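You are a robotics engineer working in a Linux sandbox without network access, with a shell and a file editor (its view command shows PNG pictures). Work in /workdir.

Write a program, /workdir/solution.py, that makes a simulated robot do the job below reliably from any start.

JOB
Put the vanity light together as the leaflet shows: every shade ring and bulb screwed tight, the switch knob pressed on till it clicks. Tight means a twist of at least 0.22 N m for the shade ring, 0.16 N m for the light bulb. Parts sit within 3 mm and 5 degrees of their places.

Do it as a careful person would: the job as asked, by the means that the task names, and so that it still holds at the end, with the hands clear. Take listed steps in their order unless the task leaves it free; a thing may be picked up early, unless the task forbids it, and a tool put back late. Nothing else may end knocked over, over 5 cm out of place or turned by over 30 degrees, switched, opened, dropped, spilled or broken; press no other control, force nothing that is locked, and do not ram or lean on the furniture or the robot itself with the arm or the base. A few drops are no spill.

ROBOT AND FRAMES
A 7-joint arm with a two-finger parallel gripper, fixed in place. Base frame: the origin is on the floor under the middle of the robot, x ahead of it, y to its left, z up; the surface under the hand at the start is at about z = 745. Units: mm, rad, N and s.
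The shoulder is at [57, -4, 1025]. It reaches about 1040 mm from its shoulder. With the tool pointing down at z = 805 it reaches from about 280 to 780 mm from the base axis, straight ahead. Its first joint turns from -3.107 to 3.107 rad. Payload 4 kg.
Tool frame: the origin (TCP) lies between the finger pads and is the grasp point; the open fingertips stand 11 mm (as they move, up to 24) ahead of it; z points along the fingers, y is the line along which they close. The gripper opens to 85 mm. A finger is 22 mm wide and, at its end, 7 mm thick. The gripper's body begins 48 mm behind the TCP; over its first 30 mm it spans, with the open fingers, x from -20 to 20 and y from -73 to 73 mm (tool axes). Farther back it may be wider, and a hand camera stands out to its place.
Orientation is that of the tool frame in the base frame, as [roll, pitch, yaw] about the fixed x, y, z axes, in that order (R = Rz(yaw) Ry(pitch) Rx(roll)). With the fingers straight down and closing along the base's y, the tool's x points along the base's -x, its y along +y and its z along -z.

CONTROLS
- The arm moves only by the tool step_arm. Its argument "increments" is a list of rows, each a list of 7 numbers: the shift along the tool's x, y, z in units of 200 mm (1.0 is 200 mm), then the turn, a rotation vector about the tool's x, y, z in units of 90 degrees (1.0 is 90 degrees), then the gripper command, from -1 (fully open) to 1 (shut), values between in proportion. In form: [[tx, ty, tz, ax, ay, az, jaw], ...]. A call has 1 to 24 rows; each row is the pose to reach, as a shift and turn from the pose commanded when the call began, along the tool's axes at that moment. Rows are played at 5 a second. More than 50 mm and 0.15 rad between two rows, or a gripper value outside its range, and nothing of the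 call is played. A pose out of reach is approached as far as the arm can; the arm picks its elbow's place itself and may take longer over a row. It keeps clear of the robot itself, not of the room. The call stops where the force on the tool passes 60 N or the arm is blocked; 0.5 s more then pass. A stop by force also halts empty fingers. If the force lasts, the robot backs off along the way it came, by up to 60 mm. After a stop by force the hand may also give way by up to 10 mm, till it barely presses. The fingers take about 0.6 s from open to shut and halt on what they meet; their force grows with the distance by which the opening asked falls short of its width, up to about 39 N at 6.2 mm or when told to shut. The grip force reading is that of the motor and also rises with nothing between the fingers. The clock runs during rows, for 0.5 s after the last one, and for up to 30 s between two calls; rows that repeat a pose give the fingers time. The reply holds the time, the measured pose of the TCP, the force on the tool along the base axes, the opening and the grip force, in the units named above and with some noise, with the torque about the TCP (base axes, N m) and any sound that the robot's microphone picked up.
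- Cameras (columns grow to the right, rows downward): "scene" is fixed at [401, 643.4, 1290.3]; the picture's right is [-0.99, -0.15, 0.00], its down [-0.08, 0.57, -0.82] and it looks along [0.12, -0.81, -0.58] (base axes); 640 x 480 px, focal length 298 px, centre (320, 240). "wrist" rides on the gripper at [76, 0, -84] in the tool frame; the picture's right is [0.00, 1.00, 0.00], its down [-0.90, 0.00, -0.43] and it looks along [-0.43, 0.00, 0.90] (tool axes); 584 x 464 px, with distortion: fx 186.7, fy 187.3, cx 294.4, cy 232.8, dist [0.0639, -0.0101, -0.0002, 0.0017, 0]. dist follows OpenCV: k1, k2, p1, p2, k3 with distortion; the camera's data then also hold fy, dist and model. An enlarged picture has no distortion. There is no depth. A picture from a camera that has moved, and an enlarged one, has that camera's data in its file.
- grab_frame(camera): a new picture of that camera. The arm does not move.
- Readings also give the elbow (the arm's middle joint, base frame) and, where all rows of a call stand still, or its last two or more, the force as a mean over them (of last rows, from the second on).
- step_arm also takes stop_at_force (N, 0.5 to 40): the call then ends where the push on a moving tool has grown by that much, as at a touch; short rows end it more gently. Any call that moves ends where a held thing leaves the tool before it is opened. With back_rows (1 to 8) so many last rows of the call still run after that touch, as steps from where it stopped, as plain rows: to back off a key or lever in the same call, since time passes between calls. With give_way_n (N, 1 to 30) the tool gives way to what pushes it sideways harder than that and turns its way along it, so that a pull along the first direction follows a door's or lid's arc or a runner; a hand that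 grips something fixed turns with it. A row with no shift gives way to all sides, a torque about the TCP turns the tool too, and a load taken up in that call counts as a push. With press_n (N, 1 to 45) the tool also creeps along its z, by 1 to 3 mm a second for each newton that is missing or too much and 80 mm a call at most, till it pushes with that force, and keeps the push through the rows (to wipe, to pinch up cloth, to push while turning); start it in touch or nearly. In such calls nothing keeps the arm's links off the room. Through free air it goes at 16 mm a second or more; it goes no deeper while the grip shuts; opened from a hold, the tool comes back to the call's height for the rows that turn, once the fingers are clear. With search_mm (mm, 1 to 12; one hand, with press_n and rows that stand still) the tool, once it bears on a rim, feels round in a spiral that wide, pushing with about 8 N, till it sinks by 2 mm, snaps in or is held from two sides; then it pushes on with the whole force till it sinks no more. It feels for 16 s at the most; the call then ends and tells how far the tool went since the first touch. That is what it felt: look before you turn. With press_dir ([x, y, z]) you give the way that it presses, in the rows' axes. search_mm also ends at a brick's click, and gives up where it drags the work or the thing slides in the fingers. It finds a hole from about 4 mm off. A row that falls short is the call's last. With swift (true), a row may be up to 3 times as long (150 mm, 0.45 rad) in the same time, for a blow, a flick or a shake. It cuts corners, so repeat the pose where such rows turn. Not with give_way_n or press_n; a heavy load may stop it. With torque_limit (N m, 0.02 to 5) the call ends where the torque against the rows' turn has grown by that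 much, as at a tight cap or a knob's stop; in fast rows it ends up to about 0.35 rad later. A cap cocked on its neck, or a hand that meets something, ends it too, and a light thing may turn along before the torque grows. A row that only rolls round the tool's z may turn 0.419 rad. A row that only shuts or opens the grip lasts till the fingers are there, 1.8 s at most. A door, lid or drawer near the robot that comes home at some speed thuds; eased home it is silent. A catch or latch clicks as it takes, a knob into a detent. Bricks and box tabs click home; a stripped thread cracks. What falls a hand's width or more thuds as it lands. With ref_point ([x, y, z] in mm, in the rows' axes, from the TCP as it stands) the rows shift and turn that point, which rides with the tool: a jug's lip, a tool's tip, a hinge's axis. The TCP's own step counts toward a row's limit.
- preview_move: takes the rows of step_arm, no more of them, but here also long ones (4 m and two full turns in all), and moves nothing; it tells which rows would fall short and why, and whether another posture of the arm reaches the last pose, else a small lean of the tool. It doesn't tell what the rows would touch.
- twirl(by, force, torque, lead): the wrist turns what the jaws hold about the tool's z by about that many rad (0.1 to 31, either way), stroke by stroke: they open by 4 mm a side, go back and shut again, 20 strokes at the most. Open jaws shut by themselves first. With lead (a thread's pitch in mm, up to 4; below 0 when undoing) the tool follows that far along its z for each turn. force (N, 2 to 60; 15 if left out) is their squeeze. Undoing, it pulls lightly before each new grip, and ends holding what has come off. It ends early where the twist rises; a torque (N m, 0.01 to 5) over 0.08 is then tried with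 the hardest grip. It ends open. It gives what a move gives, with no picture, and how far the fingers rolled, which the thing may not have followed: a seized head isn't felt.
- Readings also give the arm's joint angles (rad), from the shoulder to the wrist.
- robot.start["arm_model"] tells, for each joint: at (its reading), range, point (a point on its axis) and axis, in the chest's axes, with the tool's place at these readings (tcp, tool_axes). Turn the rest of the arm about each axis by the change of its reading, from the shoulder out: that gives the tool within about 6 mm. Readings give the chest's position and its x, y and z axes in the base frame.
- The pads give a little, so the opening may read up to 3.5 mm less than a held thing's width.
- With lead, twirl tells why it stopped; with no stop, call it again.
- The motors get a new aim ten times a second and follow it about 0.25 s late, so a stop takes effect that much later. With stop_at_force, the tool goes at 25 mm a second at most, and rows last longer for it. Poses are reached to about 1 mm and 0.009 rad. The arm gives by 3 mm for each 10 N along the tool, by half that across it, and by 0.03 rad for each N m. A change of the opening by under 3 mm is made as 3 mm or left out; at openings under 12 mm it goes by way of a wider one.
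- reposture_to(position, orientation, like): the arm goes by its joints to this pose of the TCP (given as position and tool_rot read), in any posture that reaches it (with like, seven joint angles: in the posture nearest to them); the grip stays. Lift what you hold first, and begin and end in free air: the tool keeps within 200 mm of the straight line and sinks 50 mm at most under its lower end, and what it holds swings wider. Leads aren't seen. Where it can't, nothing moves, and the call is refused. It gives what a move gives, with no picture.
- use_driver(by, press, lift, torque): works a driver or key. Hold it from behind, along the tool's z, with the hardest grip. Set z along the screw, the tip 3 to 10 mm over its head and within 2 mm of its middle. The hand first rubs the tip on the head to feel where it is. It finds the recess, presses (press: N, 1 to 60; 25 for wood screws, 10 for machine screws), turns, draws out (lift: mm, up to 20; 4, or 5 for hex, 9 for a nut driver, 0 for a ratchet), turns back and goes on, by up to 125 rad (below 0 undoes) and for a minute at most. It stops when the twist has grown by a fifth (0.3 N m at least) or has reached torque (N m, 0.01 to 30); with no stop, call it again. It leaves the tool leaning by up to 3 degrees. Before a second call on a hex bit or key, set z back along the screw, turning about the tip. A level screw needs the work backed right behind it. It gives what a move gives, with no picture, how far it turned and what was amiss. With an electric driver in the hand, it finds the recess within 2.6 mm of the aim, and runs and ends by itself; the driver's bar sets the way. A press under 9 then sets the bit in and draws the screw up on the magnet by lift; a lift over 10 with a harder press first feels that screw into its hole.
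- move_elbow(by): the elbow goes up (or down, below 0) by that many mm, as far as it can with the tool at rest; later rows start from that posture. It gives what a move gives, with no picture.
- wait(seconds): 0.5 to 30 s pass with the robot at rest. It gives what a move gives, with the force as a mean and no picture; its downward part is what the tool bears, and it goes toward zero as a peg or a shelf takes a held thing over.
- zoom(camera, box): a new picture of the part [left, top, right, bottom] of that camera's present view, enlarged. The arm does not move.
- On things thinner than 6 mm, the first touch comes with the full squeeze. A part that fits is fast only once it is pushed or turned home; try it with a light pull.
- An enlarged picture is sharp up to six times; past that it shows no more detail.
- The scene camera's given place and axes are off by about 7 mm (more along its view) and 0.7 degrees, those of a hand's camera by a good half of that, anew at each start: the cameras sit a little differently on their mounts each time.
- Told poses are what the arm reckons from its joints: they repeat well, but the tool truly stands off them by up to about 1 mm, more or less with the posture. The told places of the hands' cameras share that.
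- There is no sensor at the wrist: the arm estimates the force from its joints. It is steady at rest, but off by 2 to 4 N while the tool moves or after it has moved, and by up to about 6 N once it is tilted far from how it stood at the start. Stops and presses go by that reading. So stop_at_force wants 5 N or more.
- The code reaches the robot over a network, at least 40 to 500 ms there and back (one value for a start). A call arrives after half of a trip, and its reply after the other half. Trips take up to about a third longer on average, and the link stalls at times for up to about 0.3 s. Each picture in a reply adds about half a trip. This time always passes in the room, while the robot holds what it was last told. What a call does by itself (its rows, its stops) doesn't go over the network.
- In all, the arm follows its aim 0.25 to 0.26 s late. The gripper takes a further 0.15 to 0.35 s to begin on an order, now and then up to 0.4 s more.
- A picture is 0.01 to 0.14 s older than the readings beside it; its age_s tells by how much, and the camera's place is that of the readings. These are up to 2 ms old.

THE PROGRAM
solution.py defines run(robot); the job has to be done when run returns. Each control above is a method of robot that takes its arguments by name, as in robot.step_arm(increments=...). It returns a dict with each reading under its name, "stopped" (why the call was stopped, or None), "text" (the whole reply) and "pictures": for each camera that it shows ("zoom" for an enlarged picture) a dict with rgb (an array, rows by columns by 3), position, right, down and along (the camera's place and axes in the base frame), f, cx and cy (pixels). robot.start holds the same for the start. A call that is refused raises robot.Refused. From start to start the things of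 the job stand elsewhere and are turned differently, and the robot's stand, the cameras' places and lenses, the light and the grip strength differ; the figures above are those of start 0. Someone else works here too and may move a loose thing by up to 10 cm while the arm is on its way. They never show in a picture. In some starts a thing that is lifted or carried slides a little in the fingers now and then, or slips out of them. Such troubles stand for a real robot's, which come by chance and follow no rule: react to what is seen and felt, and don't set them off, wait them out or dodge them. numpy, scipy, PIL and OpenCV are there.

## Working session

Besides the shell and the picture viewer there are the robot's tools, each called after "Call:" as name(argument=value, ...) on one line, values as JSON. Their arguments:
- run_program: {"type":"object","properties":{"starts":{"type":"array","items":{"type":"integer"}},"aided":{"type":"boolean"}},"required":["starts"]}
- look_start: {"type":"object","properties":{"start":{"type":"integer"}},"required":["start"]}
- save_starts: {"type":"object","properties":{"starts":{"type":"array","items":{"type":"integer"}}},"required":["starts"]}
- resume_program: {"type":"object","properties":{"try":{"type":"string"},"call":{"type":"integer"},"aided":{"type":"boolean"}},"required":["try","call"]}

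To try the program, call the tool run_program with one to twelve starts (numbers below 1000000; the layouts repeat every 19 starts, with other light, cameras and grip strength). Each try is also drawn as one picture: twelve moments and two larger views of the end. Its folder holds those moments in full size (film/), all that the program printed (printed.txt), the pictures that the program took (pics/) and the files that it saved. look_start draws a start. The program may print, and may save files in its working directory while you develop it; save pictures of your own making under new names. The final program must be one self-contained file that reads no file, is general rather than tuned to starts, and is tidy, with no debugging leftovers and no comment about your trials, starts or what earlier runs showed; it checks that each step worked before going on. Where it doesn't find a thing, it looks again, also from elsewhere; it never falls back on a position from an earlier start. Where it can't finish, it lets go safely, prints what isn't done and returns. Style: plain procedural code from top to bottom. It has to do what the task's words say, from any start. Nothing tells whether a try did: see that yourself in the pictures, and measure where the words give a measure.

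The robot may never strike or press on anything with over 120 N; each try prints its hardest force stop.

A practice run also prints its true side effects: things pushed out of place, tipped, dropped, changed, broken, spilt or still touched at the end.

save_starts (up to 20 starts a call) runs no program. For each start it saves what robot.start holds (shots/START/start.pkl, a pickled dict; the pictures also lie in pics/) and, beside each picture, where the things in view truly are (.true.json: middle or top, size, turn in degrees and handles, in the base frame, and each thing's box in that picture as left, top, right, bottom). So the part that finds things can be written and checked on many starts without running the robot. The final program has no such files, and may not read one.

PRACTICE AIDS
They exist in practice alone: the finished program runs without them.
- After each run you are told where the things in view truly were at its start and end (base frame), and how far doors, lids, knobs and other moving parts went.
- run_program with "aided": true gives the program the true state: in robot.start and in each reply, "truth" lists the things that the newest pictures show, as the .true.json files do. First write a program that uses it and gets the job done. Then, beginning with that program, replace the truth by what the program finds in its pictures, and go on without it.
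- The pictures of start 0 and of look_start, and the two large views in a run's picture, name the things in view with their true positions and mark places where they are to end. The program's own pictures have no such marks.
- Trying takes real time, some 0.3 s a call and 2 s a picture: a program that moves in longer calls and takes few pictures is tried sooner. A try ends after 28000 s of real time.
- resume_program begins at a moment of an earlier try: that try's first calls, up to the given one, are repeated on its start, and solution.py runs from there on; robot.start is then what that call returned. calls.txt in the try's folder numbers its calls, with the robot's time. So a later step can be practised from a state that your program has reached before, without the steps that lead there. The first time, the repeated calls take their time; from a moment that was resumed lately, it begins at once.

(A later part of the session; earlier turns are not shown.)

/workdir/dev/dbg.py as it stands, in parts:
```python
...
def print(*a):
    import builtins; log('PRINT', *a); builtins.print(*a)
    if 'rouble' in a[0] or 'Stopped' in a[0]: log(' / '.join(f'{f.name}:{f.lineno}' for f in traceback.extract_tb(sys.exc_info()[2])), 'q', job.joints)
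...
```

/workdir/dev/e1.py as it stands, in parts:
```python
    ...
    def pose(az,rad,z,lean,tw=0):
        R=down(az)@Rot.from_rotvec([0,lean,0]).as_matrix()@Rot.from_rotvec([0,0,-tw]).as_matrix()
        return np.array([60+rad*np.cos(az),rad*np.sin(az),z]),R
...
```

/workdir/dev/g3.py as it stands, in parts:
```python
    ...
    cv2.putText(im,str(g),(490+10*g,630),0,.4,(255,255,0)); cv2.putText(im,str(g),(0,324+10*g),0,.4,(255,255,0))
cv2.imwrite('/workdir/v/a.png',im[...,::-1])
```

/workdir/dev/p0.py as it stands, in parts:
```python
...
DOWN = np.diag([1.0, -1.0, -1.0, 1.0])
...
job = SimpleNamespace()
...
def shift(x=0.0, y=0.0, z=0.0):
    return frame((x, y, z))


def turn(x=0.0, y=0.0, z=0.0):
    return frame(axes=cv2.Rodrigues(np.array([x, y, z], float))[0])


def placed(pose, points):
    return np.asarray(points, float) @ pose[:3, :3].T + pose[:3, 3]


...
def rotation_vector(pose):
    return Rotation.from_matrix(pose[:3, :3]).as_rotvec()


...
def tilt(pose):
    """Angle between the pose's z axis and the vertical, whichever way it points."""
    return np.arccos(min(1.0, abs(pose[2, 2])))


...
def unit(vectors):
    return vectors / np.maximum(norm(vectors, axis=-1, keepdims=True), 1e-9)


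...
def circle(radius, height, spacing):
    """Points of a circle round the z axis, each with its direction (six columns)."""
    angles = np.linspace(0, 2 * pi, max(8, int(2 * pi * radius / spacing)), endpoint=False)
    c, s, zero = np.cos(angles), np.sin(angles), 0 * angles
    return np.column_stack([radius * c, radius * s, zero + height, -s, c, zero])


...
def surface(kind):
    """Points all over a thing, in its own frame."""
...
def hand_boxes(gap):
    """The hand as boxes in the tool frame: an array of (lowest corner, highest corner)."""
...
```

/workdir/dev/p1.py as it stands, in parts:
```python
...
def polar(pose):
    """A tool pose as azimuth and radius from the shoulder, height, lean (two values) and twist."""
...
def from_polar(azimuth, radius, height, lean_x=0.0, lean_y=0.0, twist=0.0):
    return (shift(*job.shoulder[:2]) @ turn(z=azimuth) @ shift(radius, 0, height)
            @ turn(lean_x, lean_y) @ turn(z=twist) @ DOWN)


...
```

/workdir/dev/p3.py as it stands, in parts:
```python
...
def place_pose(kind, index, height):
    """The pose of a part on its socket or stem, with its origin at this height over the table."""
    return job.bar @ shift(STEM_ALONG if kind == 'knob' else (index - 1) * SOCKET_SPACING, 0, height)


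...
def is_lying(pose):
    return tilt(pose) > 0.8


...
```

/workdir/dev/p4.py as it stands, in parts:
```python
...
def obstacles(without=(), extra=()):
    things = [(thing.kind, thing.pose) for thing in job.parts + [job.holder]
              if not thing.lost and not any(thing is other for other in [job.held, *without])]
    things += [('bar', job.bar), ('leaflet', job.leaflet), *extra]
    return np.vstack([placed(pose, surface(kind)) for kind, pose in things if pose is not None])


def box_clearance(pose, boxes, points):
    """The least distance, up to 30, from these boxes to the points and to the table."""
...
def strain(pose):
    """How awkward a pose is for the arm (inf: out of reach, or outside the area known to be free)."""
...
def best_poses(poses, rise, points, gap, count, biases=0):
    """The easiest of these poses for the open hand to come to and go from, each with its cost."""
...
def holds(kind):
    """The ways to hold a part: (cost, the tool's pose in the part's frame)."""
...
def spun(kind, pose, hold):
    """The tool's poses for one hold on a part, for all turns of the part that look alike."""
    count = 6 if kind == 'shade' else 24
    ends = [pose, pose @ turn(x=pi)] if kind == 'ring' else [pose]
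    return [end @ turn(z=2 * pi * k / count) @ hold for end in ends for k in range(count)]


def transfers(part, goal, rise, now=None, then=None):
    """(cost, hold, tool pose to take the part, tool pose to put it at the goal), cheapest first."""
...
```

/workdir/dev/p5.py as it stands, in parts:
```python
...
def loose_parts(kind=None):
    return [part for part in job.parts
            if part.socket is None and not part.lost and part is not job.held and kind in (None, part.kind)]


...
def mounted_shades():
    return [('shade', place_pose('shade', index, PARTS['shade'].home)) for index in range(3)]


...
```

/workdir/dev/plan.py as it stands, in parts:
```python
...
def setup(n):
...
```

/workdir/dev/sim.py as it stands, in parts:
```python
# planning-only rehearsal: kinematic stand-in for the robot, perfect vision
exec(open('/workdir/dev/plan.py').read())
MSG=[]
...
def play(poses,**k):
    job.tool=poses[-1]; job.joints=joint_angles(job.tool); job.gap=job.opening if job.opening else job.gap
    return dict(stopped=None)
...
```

```bash
cd /workdir/dev; cat > y1.py <<'EOF'
exec(open('/workdir/dev/sim.py').read().split("if __name__")[0])
for n in (1,9,10,12,13,16):
    setup(n); job.robot=SimpleNamespace(Refused=KeyError,start=None); play([from_polar(0,450,1050)])
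    for part in loose_parts('shade'):
        r=norm(part.pose[:2,3]-job.shoulder[:2])
        if r<780: continue
        for index in range(3):
            o=transfers(part,place_pose('shade',index,34),48)
            print(n,part.pose[:2,3],round(r),index,len(o),[ (round(x[0],1),np.degrees(rotation_vector(x[1]@DOWN)).round()) for x in o[:2]])
        for cost,hold in holds('shade'):
            p=best_poses(spun('shade',part.pose,hold),25,obstacles(),20,2)
            if p: print('    pick',np.degrees(rotation_vector(hold@DOWN)).round(),[round(a,1) for a,b in p],[len(best_poses(spun('shade',place_pose('shade',i,34),hold),48,obstacles([part]),20,3)) for i in range(3)], polar(p[0][1]))
EOF
OMP_NUM_THREADS=1 python3 y1.py
```

```text
1 [800.39 597.9 ] 952 0 0 []
1 [800.39 597.9 ] 952 1 0 []
1 [800.39 597.9 ] 952 2 0 []
1 [475.04 689.67] 805 0 82 [(0.4, array([-20.,   0.,   0.])), (0.4, array([  -0.,  -31., -177.]))]
1 [475.04 689.67] 805 1 84 [(0.4, array([  -0.,  -31., -177.])), (0.4, array([-20.,   0.,   0.]))]
1 [475.04 689.67] 805 2 80 [(0.4, array([  -0.,  -31., -177.])), (0.4, array([-20.,   0.,   0.]))]
    pick [-20.   0.   0.] [0.2, 0.8] [2, 3, 3] [  1.07 749.9  797.36  -0.17  -0.3    1.05]
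    pick [  -0.  -31. -177.] [0.2, 0.7] [3, 3, 3] [  0.98 752.65 797.36   0.2   -0.29  -0.96]
    pick [-20.  15.  -3.] [1.9, 2.2] [3, 3, 3] [  0.99 751.27 797.04  -0.03  -0.43   2.13]
    pick [ 23.  31. 173.] [1.6, 2.8] [3, 3, 3] [  0.99 751.27 797.04  -0.03  -0.43  -1.01]
    pick [-20. -15.   3.] [1.6, 2.9] [3, 3, 3] [  1.06 748.72 797.04   0.06  -0.43   1.1 ]
    pick [  23.  -31. -173.] [1.8, 2.3] [3, 3, 3] [  1.06 748.72 797.04   0.06  -0.43  -2.04]
    pick [-20.  30.  -5.] [2.2, 2.9] [3, 3, 3] [  0.99 750.18 796.1   -0.26  -0.56   2.08]
    pick [ 45.  29. 166.] [2.1, 2.3] [3, 3, 3] [  0.95 804.9  796.1    0.38  -0.49   0.02]
    pick [-20.  30.  -5.] [2.2, 2.9] [3, 3, 3] [  0.98 753.6  796.1   -0.26  -0.56   2.09]
    pick [ 45.  29. 166.] [2.1, 2.3] [3, 3, 3] [  0.95 810.86 796.1    0.38  -0.49   0.02]
    pick [-20. -30.   5.] [2.3, 2.4] [3, 3, 2] [  1.11 799.79 796.1   -0.34  -0.52   0.06]
    pick [  45.  -29. -166.] [2.2, 3.1] [3, 3, 3] [  1.06 747.82 796.1    0.31  -0.54  -1.99]
    pick [-20. -30.   5.] [2.3, 2.4] [3, 3, 2] [  1.11 805.79 796.1   -0.34  -0.52   0.06]
    pick [  45.  -29. -166.] [2.2, 3.2] [3, 3, 3] [  1.07 750.8  796.1    0.3   -0.54  -2.  ]
9 [535.2  659.97] 813 0 74 [(0.4, array([  -0.,  -31., -177.])), (0.6, array([-20.,   0.,   0.]))]
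9 [535.2  659.97] 813 1 72 [(0.5, array([  -0.,  -31., -177.])), (0.6, array([-20.,   0.,   0.]))]
9 [535.2  659.97] 813 2 74 [(0.5, array([  -0.,  -31., -177.])), (0.6, array([-20.,   0.,   0.]))]
    pick [-20.   0.   0.] [0.3, 0.5] [2, 2, 2] [  1.   769.79 797.46  -0.26  -0.23   0.74]
    pick [  -0.  -31. -177.] [0.2, 1.2] [2, 2, 2] [  0.92 752.93 797.46   0.1   -0.33  -1.28]
    pick [-20.  15.  -3.] [1.7] [3, 3, 3] [  0.93 752.3  797.14  -0.16  -0.4    1.81]
    pick [ 23.  31. 173.] [1.6, 1.7] [3, 3, 3] [  0.87 797.24 797.14   0.29  -0.32  -0.23]
    pick [-20. -15.   3.] [1.6, 2.1] [3, 2, 3] [  1.   767.95 797.14  -0.07  -0.43   0.78]
    pick [  23.  -31. -173.] [1.6, 2.3] [3, 3, 3] [  0.92 753.79 797.14   0.35  -0.25  -1.23]
    pick [-20.  30.  -5.] [2.1, 3.3] [3, 3, 3] [  0.93 751.94 796.2   -0.42  -0.45   1.76]
    pick [ 45.  29. 166.] [2.1, 2.5] [3, 3, 3] [  0.87 794.93 796.2    0.22  -0.58  -0.27]
    pick [-20.  30.  -5.] [2.1] [3, 3, 3] [  0.92 753.65 796.2   -0.42  -0.46   1.77]
    pick [ 45.  29. 166.] [2.1, 2.5] [3, 3, 3] [  0.87 800.83 796.21   0.22  -0.58  -0.27]
    pick [-20. -30.   5.] [2.2, 3.3] [3, 3, 3] [  1.   766.4  796.2    0.13  -0.61   0.83]
    pick [  45.  -29. -166.] [2.3, 4.1] [3, 3, 3] [  1.   766.4  796.2    0.13  -0.61  -2.31]
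    pick [-20. -30.   5.] [2.2, 3.5] [3, 3, 3] [  1.   770.84 796.2    0.12  -0.61   0.83]
    pick [  45.  -29. -166.] [2.3, 4.4] [3, 3, 3] [  1.   770.84 796.2    0.12  -0.61  -2.31]
9 [791.51 661.44] 986 0 0 []
9 [791.51 661.44] 986 1 0 []
9 [791.51 661.44] 986 2 0 []
10 [524.62 642.91] 793 0 81 [(0.4, array([-20.,   0.,   0.])), (0.4, array([  -0.,  -31., -177.]))]
10 [524.62 642.91] 793 1 81 [(0.4, array([-20.,   0.,   0.])), (0.4, array([  -0.,  -31., -177.]))]
10 [524.62 642.91] 793 2 77 [(0.4, array([-20.,   0.,   0.])), (0.5, array([  -0.,  -31., -177.]))]
    pick [-20.   0.   0.] [0.2, 0.6] [3, 3, 3] [  1.   745.26 797.45  -0.23  -0.26   0.84]
    pick [  -0.  -31. -177.] [0.2, 1.0] [3, 3, 3] [  0.91 735.1  797.45   0.14  -0.32  -1.17]
    pick [-20.  15.  -3.] [1.7] [3, 3, 3] [  0.92 734.2  797.13  -0.11  -0.42   1.92]
    pick [ 23.  31. 173.] [1.6, 1.7] [3, 3, 3] [  0.87 783.62 797.13   0.32  -0.29  -0.12]
    pick [-20. -15.   3.] [1.6, 2.2] [3, 3, 3] [  0.99 743.63 797.13  -0.03  -0.43   0.89]
    pick [  23.  -31. -173.] [1.6, 2.1] [3, 3, 3] [  0.91 736.23 797.13   0.38  -0.21  -1.12]
    pick [-20.  30.  -5.] [2.1, 3.0] [3, 3, 3] [  0.92 733.58 796.19  -0.37  -0.5    1.87]
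    pick [ 45.  29. 166.] [2.1, 2.5] [3, 3, 3] [  0.87 781.24 796.19   0.28  -0.56  -0.17]
    pick [-20.  30.  -5.] [2.1, 3.1] [3, 3, 3] [  0.91 735.92 796.19  -0.37  -0.5    1.88]
    pick [ 45.  29. 166.] [2.1, 2.5] [3, 3, 3] [  0.87 787.22 796.19   0.28  -0.56  -0.17]
    pick [-20. -30.   5.] [2.3, 2.7] [3, 3, 2] [  0.99 742.28 796.19   0.19  -0.59   0.94]
    pick [  45.  -29. -166.] [2.2, 3.4] [3, 3, 3] [  0.99 742.28 796.19   0.19  -0.59  -2.2 ]
    pick [-20. -30.   5.] [2.3, 2.7] [3, 3, 2] [  1.   746.27 796.19   0.19  -0.59   0.94]
    pick [  45.  -29. -166.] [2.2, 3.4] [3, 3, 3] [  1.   746.27 796.19   0.19  -0.59  -2.2 ]
10 [803.09 594.99] 952 0 0 []
10 [803.09 594.99] 952 1 0 []
10 [803.09 594.99] 952 2 0 []
12 [731.01 684.07] 958 0 0 []
12 [731.01 684.07] 958 1 0 []
12 [731.01 684.07] 958 2 0 []
12 [476.2  736.01] 846 0 54 [(0.4, array([-20.,   0.,   0.])), (0.8, array([  -0.,  -31., -177.]))]
12 [476.2  736.01] 846 1 48 [(0.4, array([-20.,   0.,   0.])), (0.5, array([-20.,   0.,   0.]))]
12 [476.2  736.01] 846 2 54 [(0.5, array([-20.,   0.,   0.])), (0.6, array([-20.,   0.,   0.]))]
    pick [-20.   0.   0.] [0.2, 1.6] [3, 3, 3] [  1.08 786.66 797.45  -0.13  -0.33   1.2 ]
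    pick [  -0.  -31. -177.] [0.5, 0.8] [3, 3, 3] [  1.08 786.66 797.45  -0.13  -0.33  -1.94]
    pick [-20.  15.  -3.] [2.1] [3, 3, 3] [  1.01 797.12 797.13   0.04  -0.43   2.28]
    pick [ 23.  31. 173.] [1.6] [3, 3, 3] [  1.01 797.12 797.13   0.04  -0.43  -0.86]
    pick [-20. -15.   3.] [1.7] [3, 3, 3] [  1.08 785.84 797.13   0.13  -0.41   1.25]
    pick [  23.  -31. -173.] [1.7] [3, 3, 3] [  1.08 785.84 797.13   0.13  -0.41  -1.89]
    pick [-20.  30.  -5.] [2.3] [3, 3, 3] [  1.01 795.71 796.19  -0.17  -0.6    2.23]
    pick [ 45.  29. 166.] [2.2] [3, 2, 3] [  1.01 795.71 796.19  -0.17  -0.6   -0.91]
    pick [-20.  30.  -5.] [2.3] [3, 3, 3] [  1.   799.83 796.19  -0.17  -0.6    2.23]
    pick [ 45.  29. 166.] [2.2] [3, 2, 3] [  1.   799.83 796.19  -0.17  -0.6   -0.91]
    pick [-20. -30.   5.] [2.1, 2.4] [3, 2, 3] [  1.13 831.5  796.19  -0.26  -0.57   0.2 ]
    pick [  45.  -29. -166.] [2.1] [3, 3, 3] [  1.08 785.3  796.19   0.39  -0.48  -1.84]
    pick [-20. -30.   5.] [2.1, 2.4] [3, 2, 3] [  1.13 837.46 796.19  -0.26  -0.56   0.2 ]
    pick [  45.  -29. -166.] [2.1] [3, 3, 3] [  1.08 787.45 796.19   0.38  -0.49  -1.85]
13 [873.45 479.21] 944 0 12 [(3.8, array([-20., -30.,   5.])), (4.1, array([-20., -30.,   5.]))]
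13 [873.45 479.21] 944 1 12 [(3.9, array([-20., -30.,   5.])), (4.2, array([-20., -30.,   5.]))]
13 [873.45 479.21] 944 2 12 [(3.9, array([-20., -30.,   5.])), (4.2, array([-20., -30.,   5.]))]
    pick [-20. -30.   5.] [2.5] [3, 3, 3] [  0.58 901.14 796.3    0.07  -0.62   0.75]
    pick [  45.  -29. -166.] [3.1] [3, 3, 3] [  0.58 901.14 796.3    0.07  -0.62  -2.39]
    pick [-20. -30.   5.] [2.7] [3, 3, 3] [  0.59 905.92 796.3    0.07  -0.62   0.74]
    pick [  45.  -29. -166.] [3.3] [3, 3, 3] [  0.59 905.92 796.3    0.07  -0.62  -2.4 ]
16 [792.5  600.97] 947 0 6 [(4.2, array([-20., -30.,   5.])), (4.2, array([-20., -30.,   5.]))]
16 [792.5  600.97] 947 1 5 [(4.2, array([-20., -30.,   5.])), (4.3, array([  45.,  -29., -166.]))]
16 [792.5  600.97] 947 2 6 [(4.2, array([-20., -30.,   5.])), (4.3, array([  45.,  -29., -166.]))]
    pick [-20. -30.   5.] [2.8] [3, 2, 3] [  0.73 896.27 796.14   0.2   -0.59   0.95]
    pick [  45.  -29. -166.] [3.0] [3, 3, 3] [  0.73 896.27 796.14   0.2   -0.59  -2.19]
```

```bash
cd /workdir/dev; grep -n "def holds" -A16 old1/p4.py; grep -n "def best_poses" -A26 old1/p4.py; grep -n "'shade':" -B1 -A4 old1/p0.py | head -60; cat > y2.py <<'EOF'
exec(open('/workdir/dev/sim.py').read().split("if __name__")[0])
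setup(9)
part=max(loose_parts('shade'),key=lambda p:norm(p.pose[:2,3]-job.shoulder[:2]))
pts=surface('shade')
job.table=0
wall = shift(0, 65.5, 60) @ turn(x=radians(-20))
def detail(pose,gap,pts,ext=50):
    boxes=hand_boxes(round(gap)).copy(); boxes[:,0,2]-=ext
    local=(pts-pose[:3,3])@pose[:3,:3]
    o=np.maximum(np.maximum(boxes[:,0]-local[:,None],local[:,None]-boxes[:,1]),0)
    d=np.sqrt((o**2).sum(2)); i=np.unravel_index(d.argmin(),d.shape)
    return round(d.min(),1),i[1],pts[i[0]].round()
for lean in (0,15,30,42,52,60):
  for along in (0,-6,-12,6,12):
    h=wall @ shift(along, 0, -18) @ turn(y=radians(lean)) @ DOWN @ shift(z=-10)
    print(lean,along,[detail(h,g,pts) for g in (20,14)],detail(h@turn(z=pi),20,pts),h[:3,3])
EOF
OMP_NUM_THREADS=1 python3 y2.py
```

```text
100:def holds(kind):
101-    """The ways to hold a part: (cost, the tool's pose in the part's frame)."""
102-    if kind == 'shade':
103-        wall = shift(0, 65.5, 60) @ turn(x=radians(-20))
104-        return [(abs(lean) + 0.02 * abs(along), wall @ shift(along, 0, -18) @ turn(y=lean) @ DOWN @ turn(z=flip) @ shift(z=-10))
105-                for lean in radians([0, 15, -15, 30, -30, 42, -42, 52, -52, 60, -60])
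106-                for along in {0, -6 * round(lean)} for flip in (0, pi)]
107-    if kind == 'bulb':
108-        return [(0.8 * (lean < 0) + 2 * abs(skew), turn(y=lean) @ turn(x=skew) @ DOWN @ shift(z=-6))
109-                for lean in radians([0, *range(9, 85, 10), *range(-9, -85, -10)]) for skew in radians([0, 14, -14])]
110-    height, depth = {'knob': (7, 11), 'ring': (7, 12.5)}[kind]
111-    return [(1.5 * abs(lean), shift(z=height) @ turn(y=lean) @ DOWN @ shift(z=-depth))
112-            for lean in radians([0, 5, -5, 12, -12, 20, -20, 30, -30, 45, -45, 60, -60])]
113-
114-
115-def spun(kind, pose, hold):
116-    """The tool's poses for one hold on a part, for all turns of the part that look alike."""
81:def best_poses(poses, rise, points, gap, count, biases=None):
82-    """The easiest of these poses for the open hand to come to and go from, each with its cost."""
83-    boxes = hand_boxes(round(gap)).copy()
84-    boxes[:, 0, 2] -= 50
85-    lowest = corners(boxes[[0, 4, 2, 6, 9, 10]]).reshape(-1, 3)
86-    costs = np.array([strain(pose) if (lowest @ pose[2, :3]).min() + pose[2, 3] > job.table + 2 else np.inf
87-                      for pose in poses]) + (0 if biases is None else biases)
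88-    found = []
89-    for index in np.argsort(costs)[:np.isfinite(costs).sum()]:
90-        pose = poses[index]
91-        if len(found) >= count and costs[index] > sorted(f[0] for f in found)[count - 1]:
92-            break
93-        if all(250 < norm(wrist(other)) < 733 for other in (pose @ shift(z=-30), shift(z=rise) @ pose)):
94-            room = box_clearance(pose, boxes, points)
95-            if room > 2:
96-                found.append((costs[index] + (max(8 - room, 0) / 4) ** 2, pose))
97-    return sorted(found, key=lambda f: f[0])[:count]
98-
99-
100-def holds(kind):
101-    """The ways to hold a part: (cost, the tool's pose in the part's frame)."""
102-    if kind == 'shade':
103-        wall = shift(0, 65.5, 60) @ turn(x=radians(-20))
104-        return [(abs(lean) + 0.02 * abs(along), wall @ shift(along, 0, -18) @ turn(y=lean) @ DOWN @ turn(z=flip) @ shift(z=-10))
105-                for lean in radians([0, 15, -15, 30, -30, 42, -42, 52, -52, 60, -60])
106-                for along in {0, -6 * round(lean)} for flip in (0, pi)]
107-    if kind == 'bulb':
46-    'knob': SimpleNamespace(count=1, width=23.6, opening=46.0, set_at=39.4, home=38.0, rise=20.0),
47:    'shade': SimpleNamespace(count=3, width=2.9, opening=24.0, set_at=34.0, home=34.0, rise=46.0),
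48-    'ring': SimpleNamespace(count=3, width=47.0, opening=66.0, set_at=61.0, home=52.0, rise=34.0,
49-                            pitch=3.0, torque=0.45, turn_at=22.0),
50-    'bulb': SimpleNamespace(count=3, width=46.4, opening=66.0, set_at=119.0, home=108.0, rise=21.0,
51-                            pitch=3.63, torque=0.38, turn_at=2.0),
--
158-    """Edges of the things that show the same lines from every side."""
159:    if kind == 'shade':
160-        rims = [polygon(hexagon(apothem, height), spacing) for apothem, height in ((67.3, 60), (64.3, 60), (44, 2.4))]
161-        ribs = [line(a, b, 2 * spacing) for a, b in zip(hexagon(45, 4), hexagon(64, 57))]
162-        return np.vstack(rims + ribs + [circle(20, 2.4, spacing / 3)])
163-    if kind == 'holder':
--
199-    if kind not in PROFILES:
200:        return fixed_edges(kind, spacing * {'shade': 3, 'holder': 2, 'leaflet': 3}[kind])
201-    eye = placed(inv(pose), eye)
202-    edges = round_edges(PROFILES[kind], eye, spacing)
203-    if kind == 'bulb':
204-        sight = unit(eye - edges[:, :3])
--
213-    """Points all over a thing, in its own frame."""
214:    if kind == 'shade':
215-        loops = [polygon(hexagon(45 + z * 0.36, z), 6) for z in np.linspace(0, 60, 9)]
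216-        return np.vstack(loops + [polygon(hexagon(a, z), 4) for a, z in ((67.5, 60), (64, 60), (36, 2), (27, 2))])[:, :3]
217-    if kind == 'holder':
218-        return np.vstack([grid(105, 30, 7.5) + [0, 0, 22], polygon(rectangle(105, 30, 10), 7)[:, :3]])
0 0 [(7.9, 6, array([ 0., 68., 60.])), (5.1, 4, array([ 0., 68., 60.]))] (7.9, 2, array([ 0., 68., 60.])) [ 0.   62.76 52.48]
0 -6 [(7.9, 6, array([ 0., 68., 60.])), (5.1, 4, array([ 0., 68., 60.]))] (7.9, 2, array([-25.,  68.,  60.])) [-6.   62.76 52.48]
0 -12 [(7.9, 6, array([ 0., 68., 60.])), (5.1, 4, array([-4., 68., 60.]))] (7.9, 2, array([-12.,  68.,  60.])) [-12.    62.76  52.48]
0 6 [(7.9, 6, array([ 0., 68., 60.])), (5.1, 4, array([ 0., 68., 60.]))] (7.9, 2, array([ 0., 68., 60.])) [ 6.   62.76 52.48]
0 12 [(7.9, 6, array([ 0., 68., 60.])), (5.1, 4, array([21., 67., 60.]))] (7.9, 2, array([ 0., 68., 60.])) [12.   62.76 52.48]
15 0 [(3.5, 6, array([25., 67., 60.])), (2.1, 6, array([25., 67., 60.]))] (3.5, 2, array([25., 67., 60.])) [ 2.59 62.65 52.16]
15 -6 [(3.5, 6, array([21., 67., 60.])), (2.2, 6, array([21., 67., 60.]))] (3.5, 2, array([21., 67., 60.])) [-3.41 62.65 52.16]
15 -12 [(3.5, 6, array([12., 67., 60.])), (2.2, 6, array([12., 67., 60.]))] (3.5, 2, array([12., 67., 60.])) [-9.41 62.65 52.16]
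15 6 [(3.6, 6, array([33., 67., 60.])), (2.4, 6, array([33., 67., 60.]))] (3.6, 2, array([33., 67., 60.])) [ 8.59 62.65 52.16]
15 12 [(3.4, 6, array([37., 67., 60.])), (2.1, 6, array([37., 67., 60.]))] (3.4, 2, array([37., 67., 60.])) [14.59 62.65 52.16]
30 0 [(3.1, 6, array([33., 67., 60.])), (1.6, 6, array([33., 67., 60.]))] (3.1, 2, array([21., 67., 60.])) [ 5.   62.31 51.22]
30 -6 [(3.1, 6, array([25., 67., 60.])), (1.6, 6, array([25., 67., 60.]))] (3.1, 2, array([21., 67., 60.])) [-1.   62.31 51.22]
30 -12 [(3.1, 6, array([21., 67., 60.])), (1.6, 6, array([21., 67., 60.]))] (3.1, 2, array([ 8., 67., 60.])) [-7.   62.31 51.22]
30 6 [(1.9, 2, array([38., 62., 60.])), (0.4, 2, array([38., 62., 60.]))] (1.9, 6, array([38., 62., 60.])) [11.   62.31 51.22]
30 12 [(0.0, 2, array([43., 59., 60.])), (0.0, 2, array([43., 59., 60.]))] (0.0, 6, array([43., 59., 60.])) [17.   62.31 51.22]
42 0 [(0.0, 7, array([40., 66., 60.])), (0.0, 7, array([40., 66., 60.]))] (0.0, 3, array([40., 66., 60.])) [ 6.69 61.89 50.07]
42 -6 [(0.0, 7, array([35., 67., 60.])), (0.0, 7, array([35., 67., 60.]))] (0.0, 3, array([35., 67., 60.])) [ 0.69 61.89 50.07]
42 -12 [(0.0, 7, array([30., 67., 60.])), (0.0, 7, array([30., 67., 60.]))] (0.0, 3, array([30., 67., 60.])) [-5.31 61.89 50.07]
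42 6 [(0.0, 2, array([43., 59., 60.])), (0.0, 2, array([43., 59., 60.]))] (0.0, 6, array([43., 59., 60.])) [12.69 61.89 50.07]
42 12 [(0.0, 2, array([49., 49., 60.])), (0.0, 2, array([49., 49., 60.]))] (0.0, 6, array([49., 49., 60.])) [18.69 61.89 50.07]
52 0 [(0.0, 2, array([46., 54., 60.])), (0.0, 2, array([46., 54., 60.]))] (0.0, 6, array([46., 54., 60.])) [ 7.88 61.45 48.87]
52 -6 [(0.0, 2, array([43., 59., 60.])), (0.0, 2, array([43., 59., 60.]))] (0.0, 6, array([43., 59., 60.])) [ 1.88 61.45 48.87]
52 -12 [(0.0, 3, array([40., 64., 60.])), (0.0, 3, array([40., 64., 60.]))] (0.0, 7, array([40., 64., 60.])) [-4.12 61.45 48.87]
52 6 [(0.0, 2, array([45., 51., 52.])), (0.0, 2, array([45., 51., 52.]))] (0.0, 6, array([45., 51., 52.])) [13.88 61.45 48.87]
52 12 [(0.0, 2, array([48., 45., 52.])), (0.0, 2, array([48., 45., 52.]))] (0.0, 6, array([48., 45., 52.])) [19.88 61.45 48.87]
60 0 [(0.0, 2, array([45., 51., 52.])), (0.0, 2, array([45., 51., 52.]))] (0.0, 6, array([45., 51., 52.])) [ 8.66 61.05 47.78]
60 -6 [(0.0, 2, array([42., 56., 52.])), (0.0, 2, array([42., 56., 52.]))] (0.0, 6, array([42., 56., 52.])) [ 2.66 61.05 47.78]
60 -12 [(0.0, 3, array([38., 61., 52.])), (0.0, 3, array([38., 61., 52.]))] (0.0, 7, array([38., 61., 52.])) [-3.34 61.05 47.78]
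60 6 [(0.0, 2, array([40., 54., 45.])), (0.0, 2, array([40., 54., 45.]))] (0.0, 6, array([40., 54., 45.])) [14.66 61.05 47.78]
60 12 [(0.0, 2, array([51., 40., 52.])), (0.0, 2, array([51., 40., 52.]))] (0.0, 6, array([51., 40., 52.])) [20.66 61.05 47.78]
```

```bash
cd /workdir; grep -n "def hand_boxes" -A18 dev/old1/p0.py; ls runs | tail -8; ls runs/020* | head; grep -h "plan shade" runs/020*39*/log.txt runs/020/*39*/log.txt 2>/dev/null; cat dev/hand.py | head -40; ls v | head -100
```

```text
244:def hand_boxes(gap):
245-    """The hand as boxes in the tool frame: an array of (lowest corner, highest corner)."""
246-    half = gap / 2
247-    tip = fingertip(gap)
248-    finger = [((-11, half, tip - 7), (11, half + 7, tip)),
249-              ((-11, half, tip - 40), (11, half + 13, tip - 7)),
250-              ((-19.5, half * 0.5, tip - 54), (19.5, half + 31, tip - 40)),
251-              ((-19.5, 0, -84), (19.5, 62 + gap * 0.135, tip - 54))]
252-    other = [((low[0], -high[1], low[2]), (high[0], -low[1], high[2])) for low, high in finger]
253-    body = [((-38, -40, -190), (38, 40, -82)), ((-54, -17, -120), (-30, 17, -83)),
254-            ((30, -20, -135), (96, 20, -82)), ((35, -45, -165), (80, 45, -135)),
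255-            ((-47, -47, -360), (47, 47, -190))]
256-    return np.array(finger + other + body, float)
257-
258-
259-def fingertip(gap):
260-    return np.sqrt(57 ** 2 - (gap / 2 - 6) ** 2) - 32.8
261-
262-
019_start21
020_start38
020_start39
020_start40
020_start41
020_start42
020_start43
021_start2
runs/020_start38:
calls.txt
d058_hold_knob.jpg
d059_place_stem.jpg
d069_inspect_knob.jpg
d081_inspect_knob.jpg
d106_hold_shade.jpg
d107_place_mouth.jpg
d116_inspect_shade.jpg
d134_hold_shade.jpg
[86 154s] plan shade pick [  0.73 906.34 796.26   0.1   -0.61   0.79] place [  0.75 708.25 830.3   -0.43  -0.45  -0.13]
[113 199s] plan shade pick [  0.98 751.71 797.58   0.2   -0.29  -0.96] place [  0.39 566.23 831.56   0.21  -0.28  -0.91]
[139 244s] plan shade pick [ -0.17 418.87 797.41  -0.3   -0.17   0.52] place [  0.22 504.02 831.56  -0.08  -0.34   1.35]
import pickle,cv2,numpy as np,glob
exec(open('dev/base.py').read())
log=pickle.load(open(glob.glob('runs/006_start3/**/hand.pkl',recursive=True)[0],'rb'))
out=[]
for i,(pic,p,R,g) in enumerate(log):
    ax=0 if i<2 else 1
    s=2.0 if i<3 else 4.0; z0=-290 if i<3 else -120
    u,v=np.meshgrid(np.arange(600),np.arange(640))
    a=(u-300)/s; z=v/s+z0
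    P=p+a.reshape(-1,1)*R[:,ax]+z.reshape(-1,1)*R[:,2]
    uv=project(pic,P).reshape(640,600,2).astype(np.float32)
    im=cv2.remap(pic['rgb'],uv[...,0],uv[...,1],cv2.INTER_LINEAR); im=(255*(im/255.)**0.6).astype(np.uint8)
    st=20 if i<3 else 10
    for k in range(-300,300,st):
        x=int(300+k*s); y=int((k-z0)*s)
        ov=im.copy(); cv2.line(ov,(x,0),(x,640),(255,0,0),1); cv2.line(ov,(0,y),(600,y),(255,0,0),1); im=cv2.addWeighted(ov,.35,im,.65,0)
        cv2.putText(im,str(k),(x-10,630),0,.35,(255,255,0)); cv2.putText(im,str(k),(0,y+4),0,.35,(255,255,0))
    out.append(im)
cv2.imwrite('v/a.png',np.vstack([np.hstack(out[:3]),np.hstack(out[3:])])[...,::-1])
a.jpg
a.png
b.png
c.png
m.png
scenes_a.png
scenes_b.png
scenes_c.png
```

```bash
cd /workdir/dev; cat > y3.py <<'EOF'
exec(open('/workdir/dev/plan.py').read())
ims=[]
for n in (1,7,8,12,16,18):
    setup(n)
    c=job.holder.pose[:3,3]; s=1.3
    im=np.full((520,520,3),255,np.uint8)
    def px(p): return (int(260+(p[0]-c[0])*s),int(260-(p[1]-c[1])*s))
    for p in obstacles(extra=mounted_shades()): cv2.circle(im,px(p),0,(0,0,0) if p[2]<770 else (0,0,255),-1)
    for b in loose_parts('bulb'):
        for p in placed(b.pose,surface('bulb')): cv2.circle(im,px(p),0,(255,0,0),-1)
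        print(n,(inv(job.holder.pose)@b.pose)[:3,3],(inv(job.holder.pose)@b.pose)[:3,2], (inv(job.bar)@b.pose)[:3,3])
    d=unit(job.shoulder-c); cv2.arrowedLine(im,px(c),px(c+d*150),(0,160,0),1)
    cv2.putText(im,f'{n} r={norm((c-job.shoulder)[:2]):.0f}',(10,20),0,.6,(0,0,0))
    ims.append(im)
cv2.imwrite('/workdir/v/a.png',np.vstack([np.hstack(ims[:3]),np.hstack(ims[3:])]))
EOF
OMP_NUM_THREADS=1 python3 y3.py
```

```text
1 [189.74  44.49  23.61] [ 0.97 -0.12  0.22] [ -59.06 -199.68   23.18]
1 [-2.19 67.6  23.61] [ 0.7  -0.68  0.22] [ 132.9  -222.63   23.15]
1 [-94.96  53.51  23.6 ] [-0.97  0.1   0.23] [ 225.65 -208.45   23.13]
7 [175.04 -39.51  23.57] [-0.97 -0.13  0.2 ] [ -45.51 -116.13   23.39]
7 [  3.85 -53.04  23.66] [0.97 0.08 0.23] [ 125.7  -102.84   23.51]
7 [-68.94  77.68  23.97] [ 0.97 -0.12  0.22] [ 198.29 -233.67   23.84]
8 [244.14  47.58  24.09] [ 0.1  -0.97  0.21] [-134.45 -209.45   23.65]
8 [144.43  33.93  24.01] [-0.84  0.51  0.21] [ -34.92 -194.46   23.57]
8 [-17.69 -62.61  23.75] [ 0.9  -0.38  0.21] [125.87 -95.73  23.3 ]
12 [-0.24 -0.16 64.03] [ 0. -0.  1.] [ 129.68 -155.03   64.48]
12 [-116.88 -363.89   23.32] [-0.64  0.75  0.18] [247.26 208.4   23.78]
12 [89.83 59.89 23.5 ] [ 0.97 -0.15  0.19] [  39.45 -214.85   23.96]
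16 [ -72.43 -367.46   23.7 ] [ 0.97 -0.11  0.21] [202.33 212.48  23.53]
16 [ 122.67 -277.34   23.72] [0.97 0.11 0.2 ] [  7.22 122.36  23.54]
16 [-30.37  57.52  23.68] [-0.94  0.26  0.2 ] [ 160.24 -212.51   23.49]
18 [-178.33 -301.46   23.31] [ 0.89 -0.4   0.2 ] [289.25 119.35  23.52]
18 [-321.32 -326.56   23.2 ] [-0.64 -0.74  0.21] [431.51 148.35  23.42]
18 [  8.42 -55.22  23.51] [ 0.96 -0.19  0.2 ] [ 109.3  -131.89   23.68]
```

View /workdir/v/a.png

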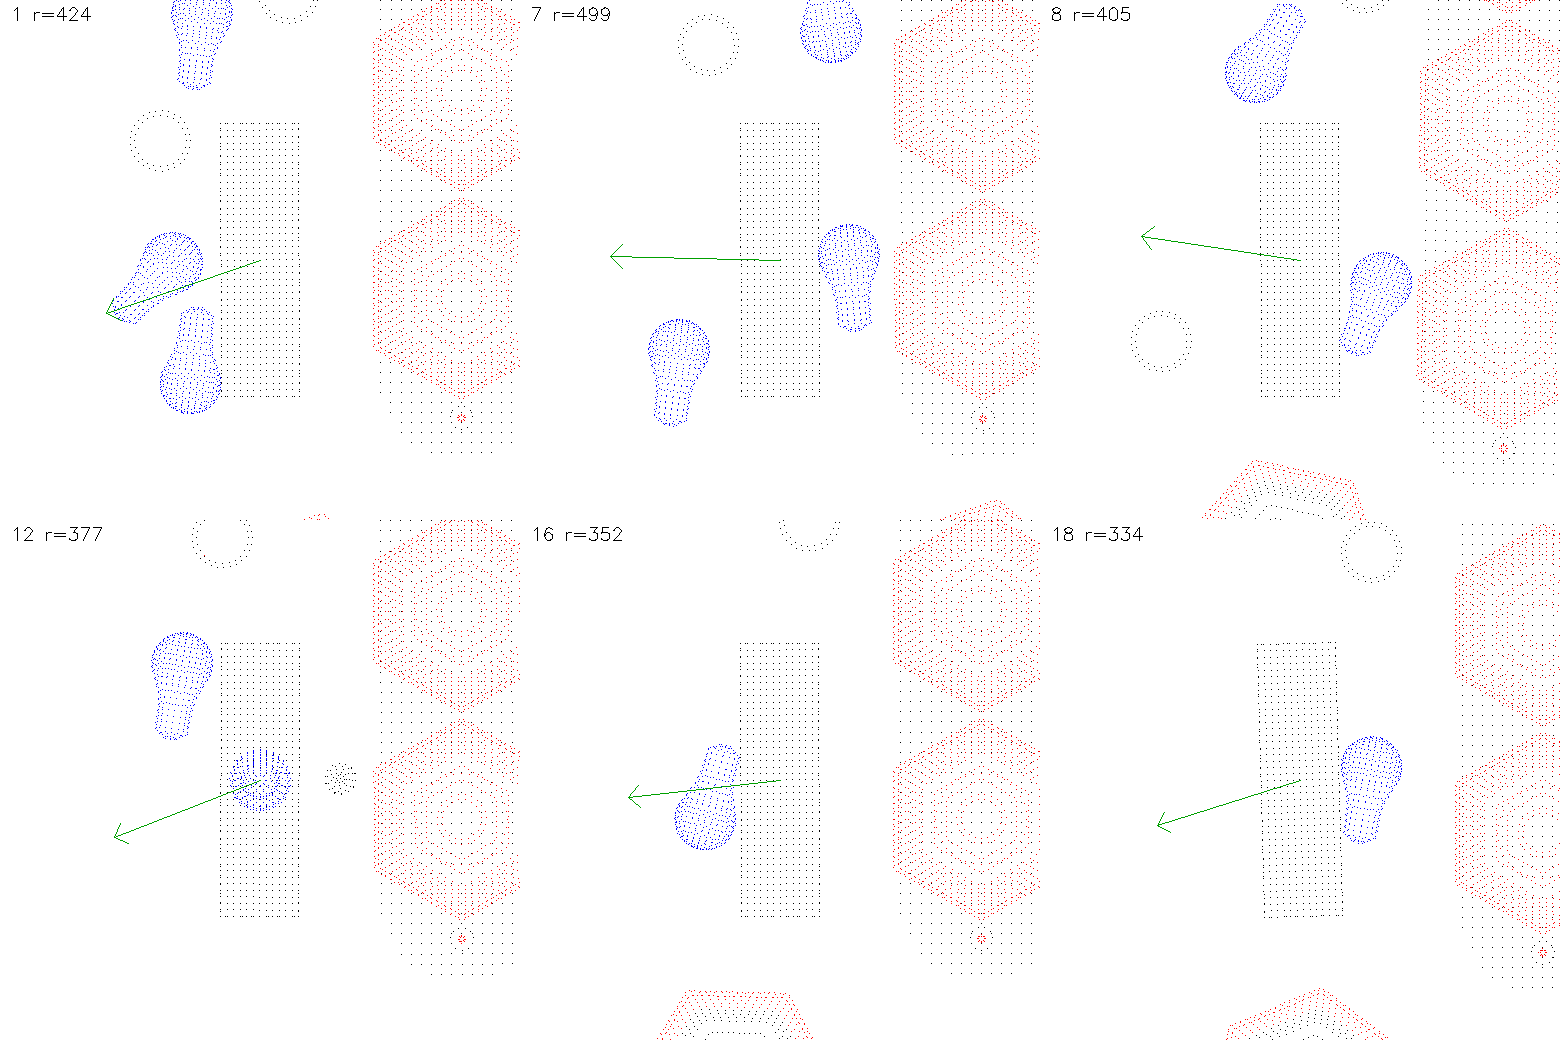

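```bash
cd /workdir/dev; cat > y4.py <<'EOF'
exec(open('/workdir/dev/sim.py').read().split("if __name__")[0])
for n in (1,7,8,12,16,18):
    setup(n); job.robot=SimpleNamespace(Refused=KeyError,start=None); play([from_polar(0,450,1050)])
    job.parts=[p for p in job.parts if p.kind=='bulb']
    for part in loose_parts('bulb'):
        rel=(inv(job.holder.pose)@part.pose)[:3,3]
        if abs(rel[0])>130 or abs(rel[1])>70 or not is_lying(part.pose): continue
        pts=obstacles()
        res=[]
        for gap in (56,52):
          for lean in range(29,100,10):
            for skew in (0,16,-16):
              for depth in (6,10,14.5):
                hold=turn(y=radians(lean)) @ turn(x=radians(skew)) @ DOWN @ shift(z=-depth)
                best=(0,0)
                for roll in np.arange(0,360,7.5):
                    pose=part.pose@turn(z=radians(roll))@hold
                    if pose[2,2]>-.3: continue
                    boxes=hand_boxes(gap).copy(); boxes[:,0,2]-=50
                    r=box_clearance(pose,boxes,pts) if 0 else min(box_clearance(pose,hand_boxes(gap),obstacles([part])),99)
                    if r>best[0]: best=(r,strain(pose),np.degrees(tilt(pose)))
                if best[0]>2.5: res.append((gap,lean,skew,depth,*np.round(best,1)))
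        print(n,rel,len(res))
        for r in sorted(res,key=lambda r:-r[4])[:7]: print('    ',r)
EOF
OMP_NUM_THREADS=1 python3 y4.py
```

```text
1 [-2.19 67.6  23.61] 74
     (52, 69, 0, 14.5, 7.4, 1.3, 16.7)
     (56, 59, -16, 14.5, 7.1, inf, 20.2)
     (56, 69, 0, 14.5, 7.0, 1.3, 16.7)
     (52, 39, -16, 14.5, 6.9, inf, 35.9)
     (52, 79, 16, 14.5, 6.9, 0.9, 16.0)
     (52, 59, -16, 14.5, 6.8, inf, 20.2)
     (52, 69, 16, 14.5, 6.8, 1.4, 18.1)
1 [-94.96  53.51  23.6 ] 20
     (56, 69, 16, 14.5, 5.3, inf, 20.8)
     (56, 79, 16, 14.5, 5.2, inf, 20.9)
     (52, 79, 16, 14.5, 4.8, inf, 20.9)
     (56, 79, 0, 14.5, 4.7, inf, 22.1)
     (52, 79, 0, 14.5, 4.7, inf, 22.1)
     (52, 69, 16, 14.5, 4.6, inf, 20.8)
     (52, 79, -16, 14.5, 4.1, inf, 23.4)
7 [  3.85 -53.04  23.66] 0
8 [-17.69 -62.61  23.75] 0
12 [89.83 59.89 23.5 ] 26
     (56, 79, -16, 14.5, 6.3, 0.8, 20.8)
     (56, 79, 0, 14.5, 5.8, 0.9, 22.1)
     (52, 79, 0, 14.5, 5.8, 0.9, 22.1)
     (52, 79, -16, 14.5, 5.8, 0.8, 20.8)
     (56, 69, -16, 14.5, 5.4, 1.1, 21.8)
     (52, 79, 16, 14.5, 5.3, 0.9, 23.4)
     (56, 79, 16, 14.5, 5.2, 0.9, 23.4)
16 [-30.37  57.52  23.68] 21
     (56, 79, 16, 14.5, 5.7, inf, 20.8)
     (56, 69, 16, 14.5, 5.2, inf, 21.4)
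     (56, 79, 0, 14.5, 5.2, inf, 22.0)
     (52, 79, 0, 14.5, 5.2, inf, 22.0)
     (56, 79, -16, 14.5, 4.7, inf, 23.3)
     (52, 69, 16, 14.5, 4.7, inf, 21.4)
     (52, 79, 16, 14.5, 4.7, inf, 20.8)
18 [  8.42 -55.22  23.51] 24
     (56, 79, 16, 14.5, 5.9, 0.4, 20.8)
     (52, 79, 0, 14.5, 5.5, 0.4, 22.1)
     (56, 79, 0, 14.5, 5.4, 0.4, 22.1)
     (56, 69, 16, 14.5, 5.3, 0.4, 21.5)
     (52, 79, 16, 14.5, 5.0, 0.4, 20.8)
     (52, 79, -16, 14.5, 5.0, 0.5, 23.4)
     (56, 79, -16, 14.5, 4.9, 0.5, 23.4)
```

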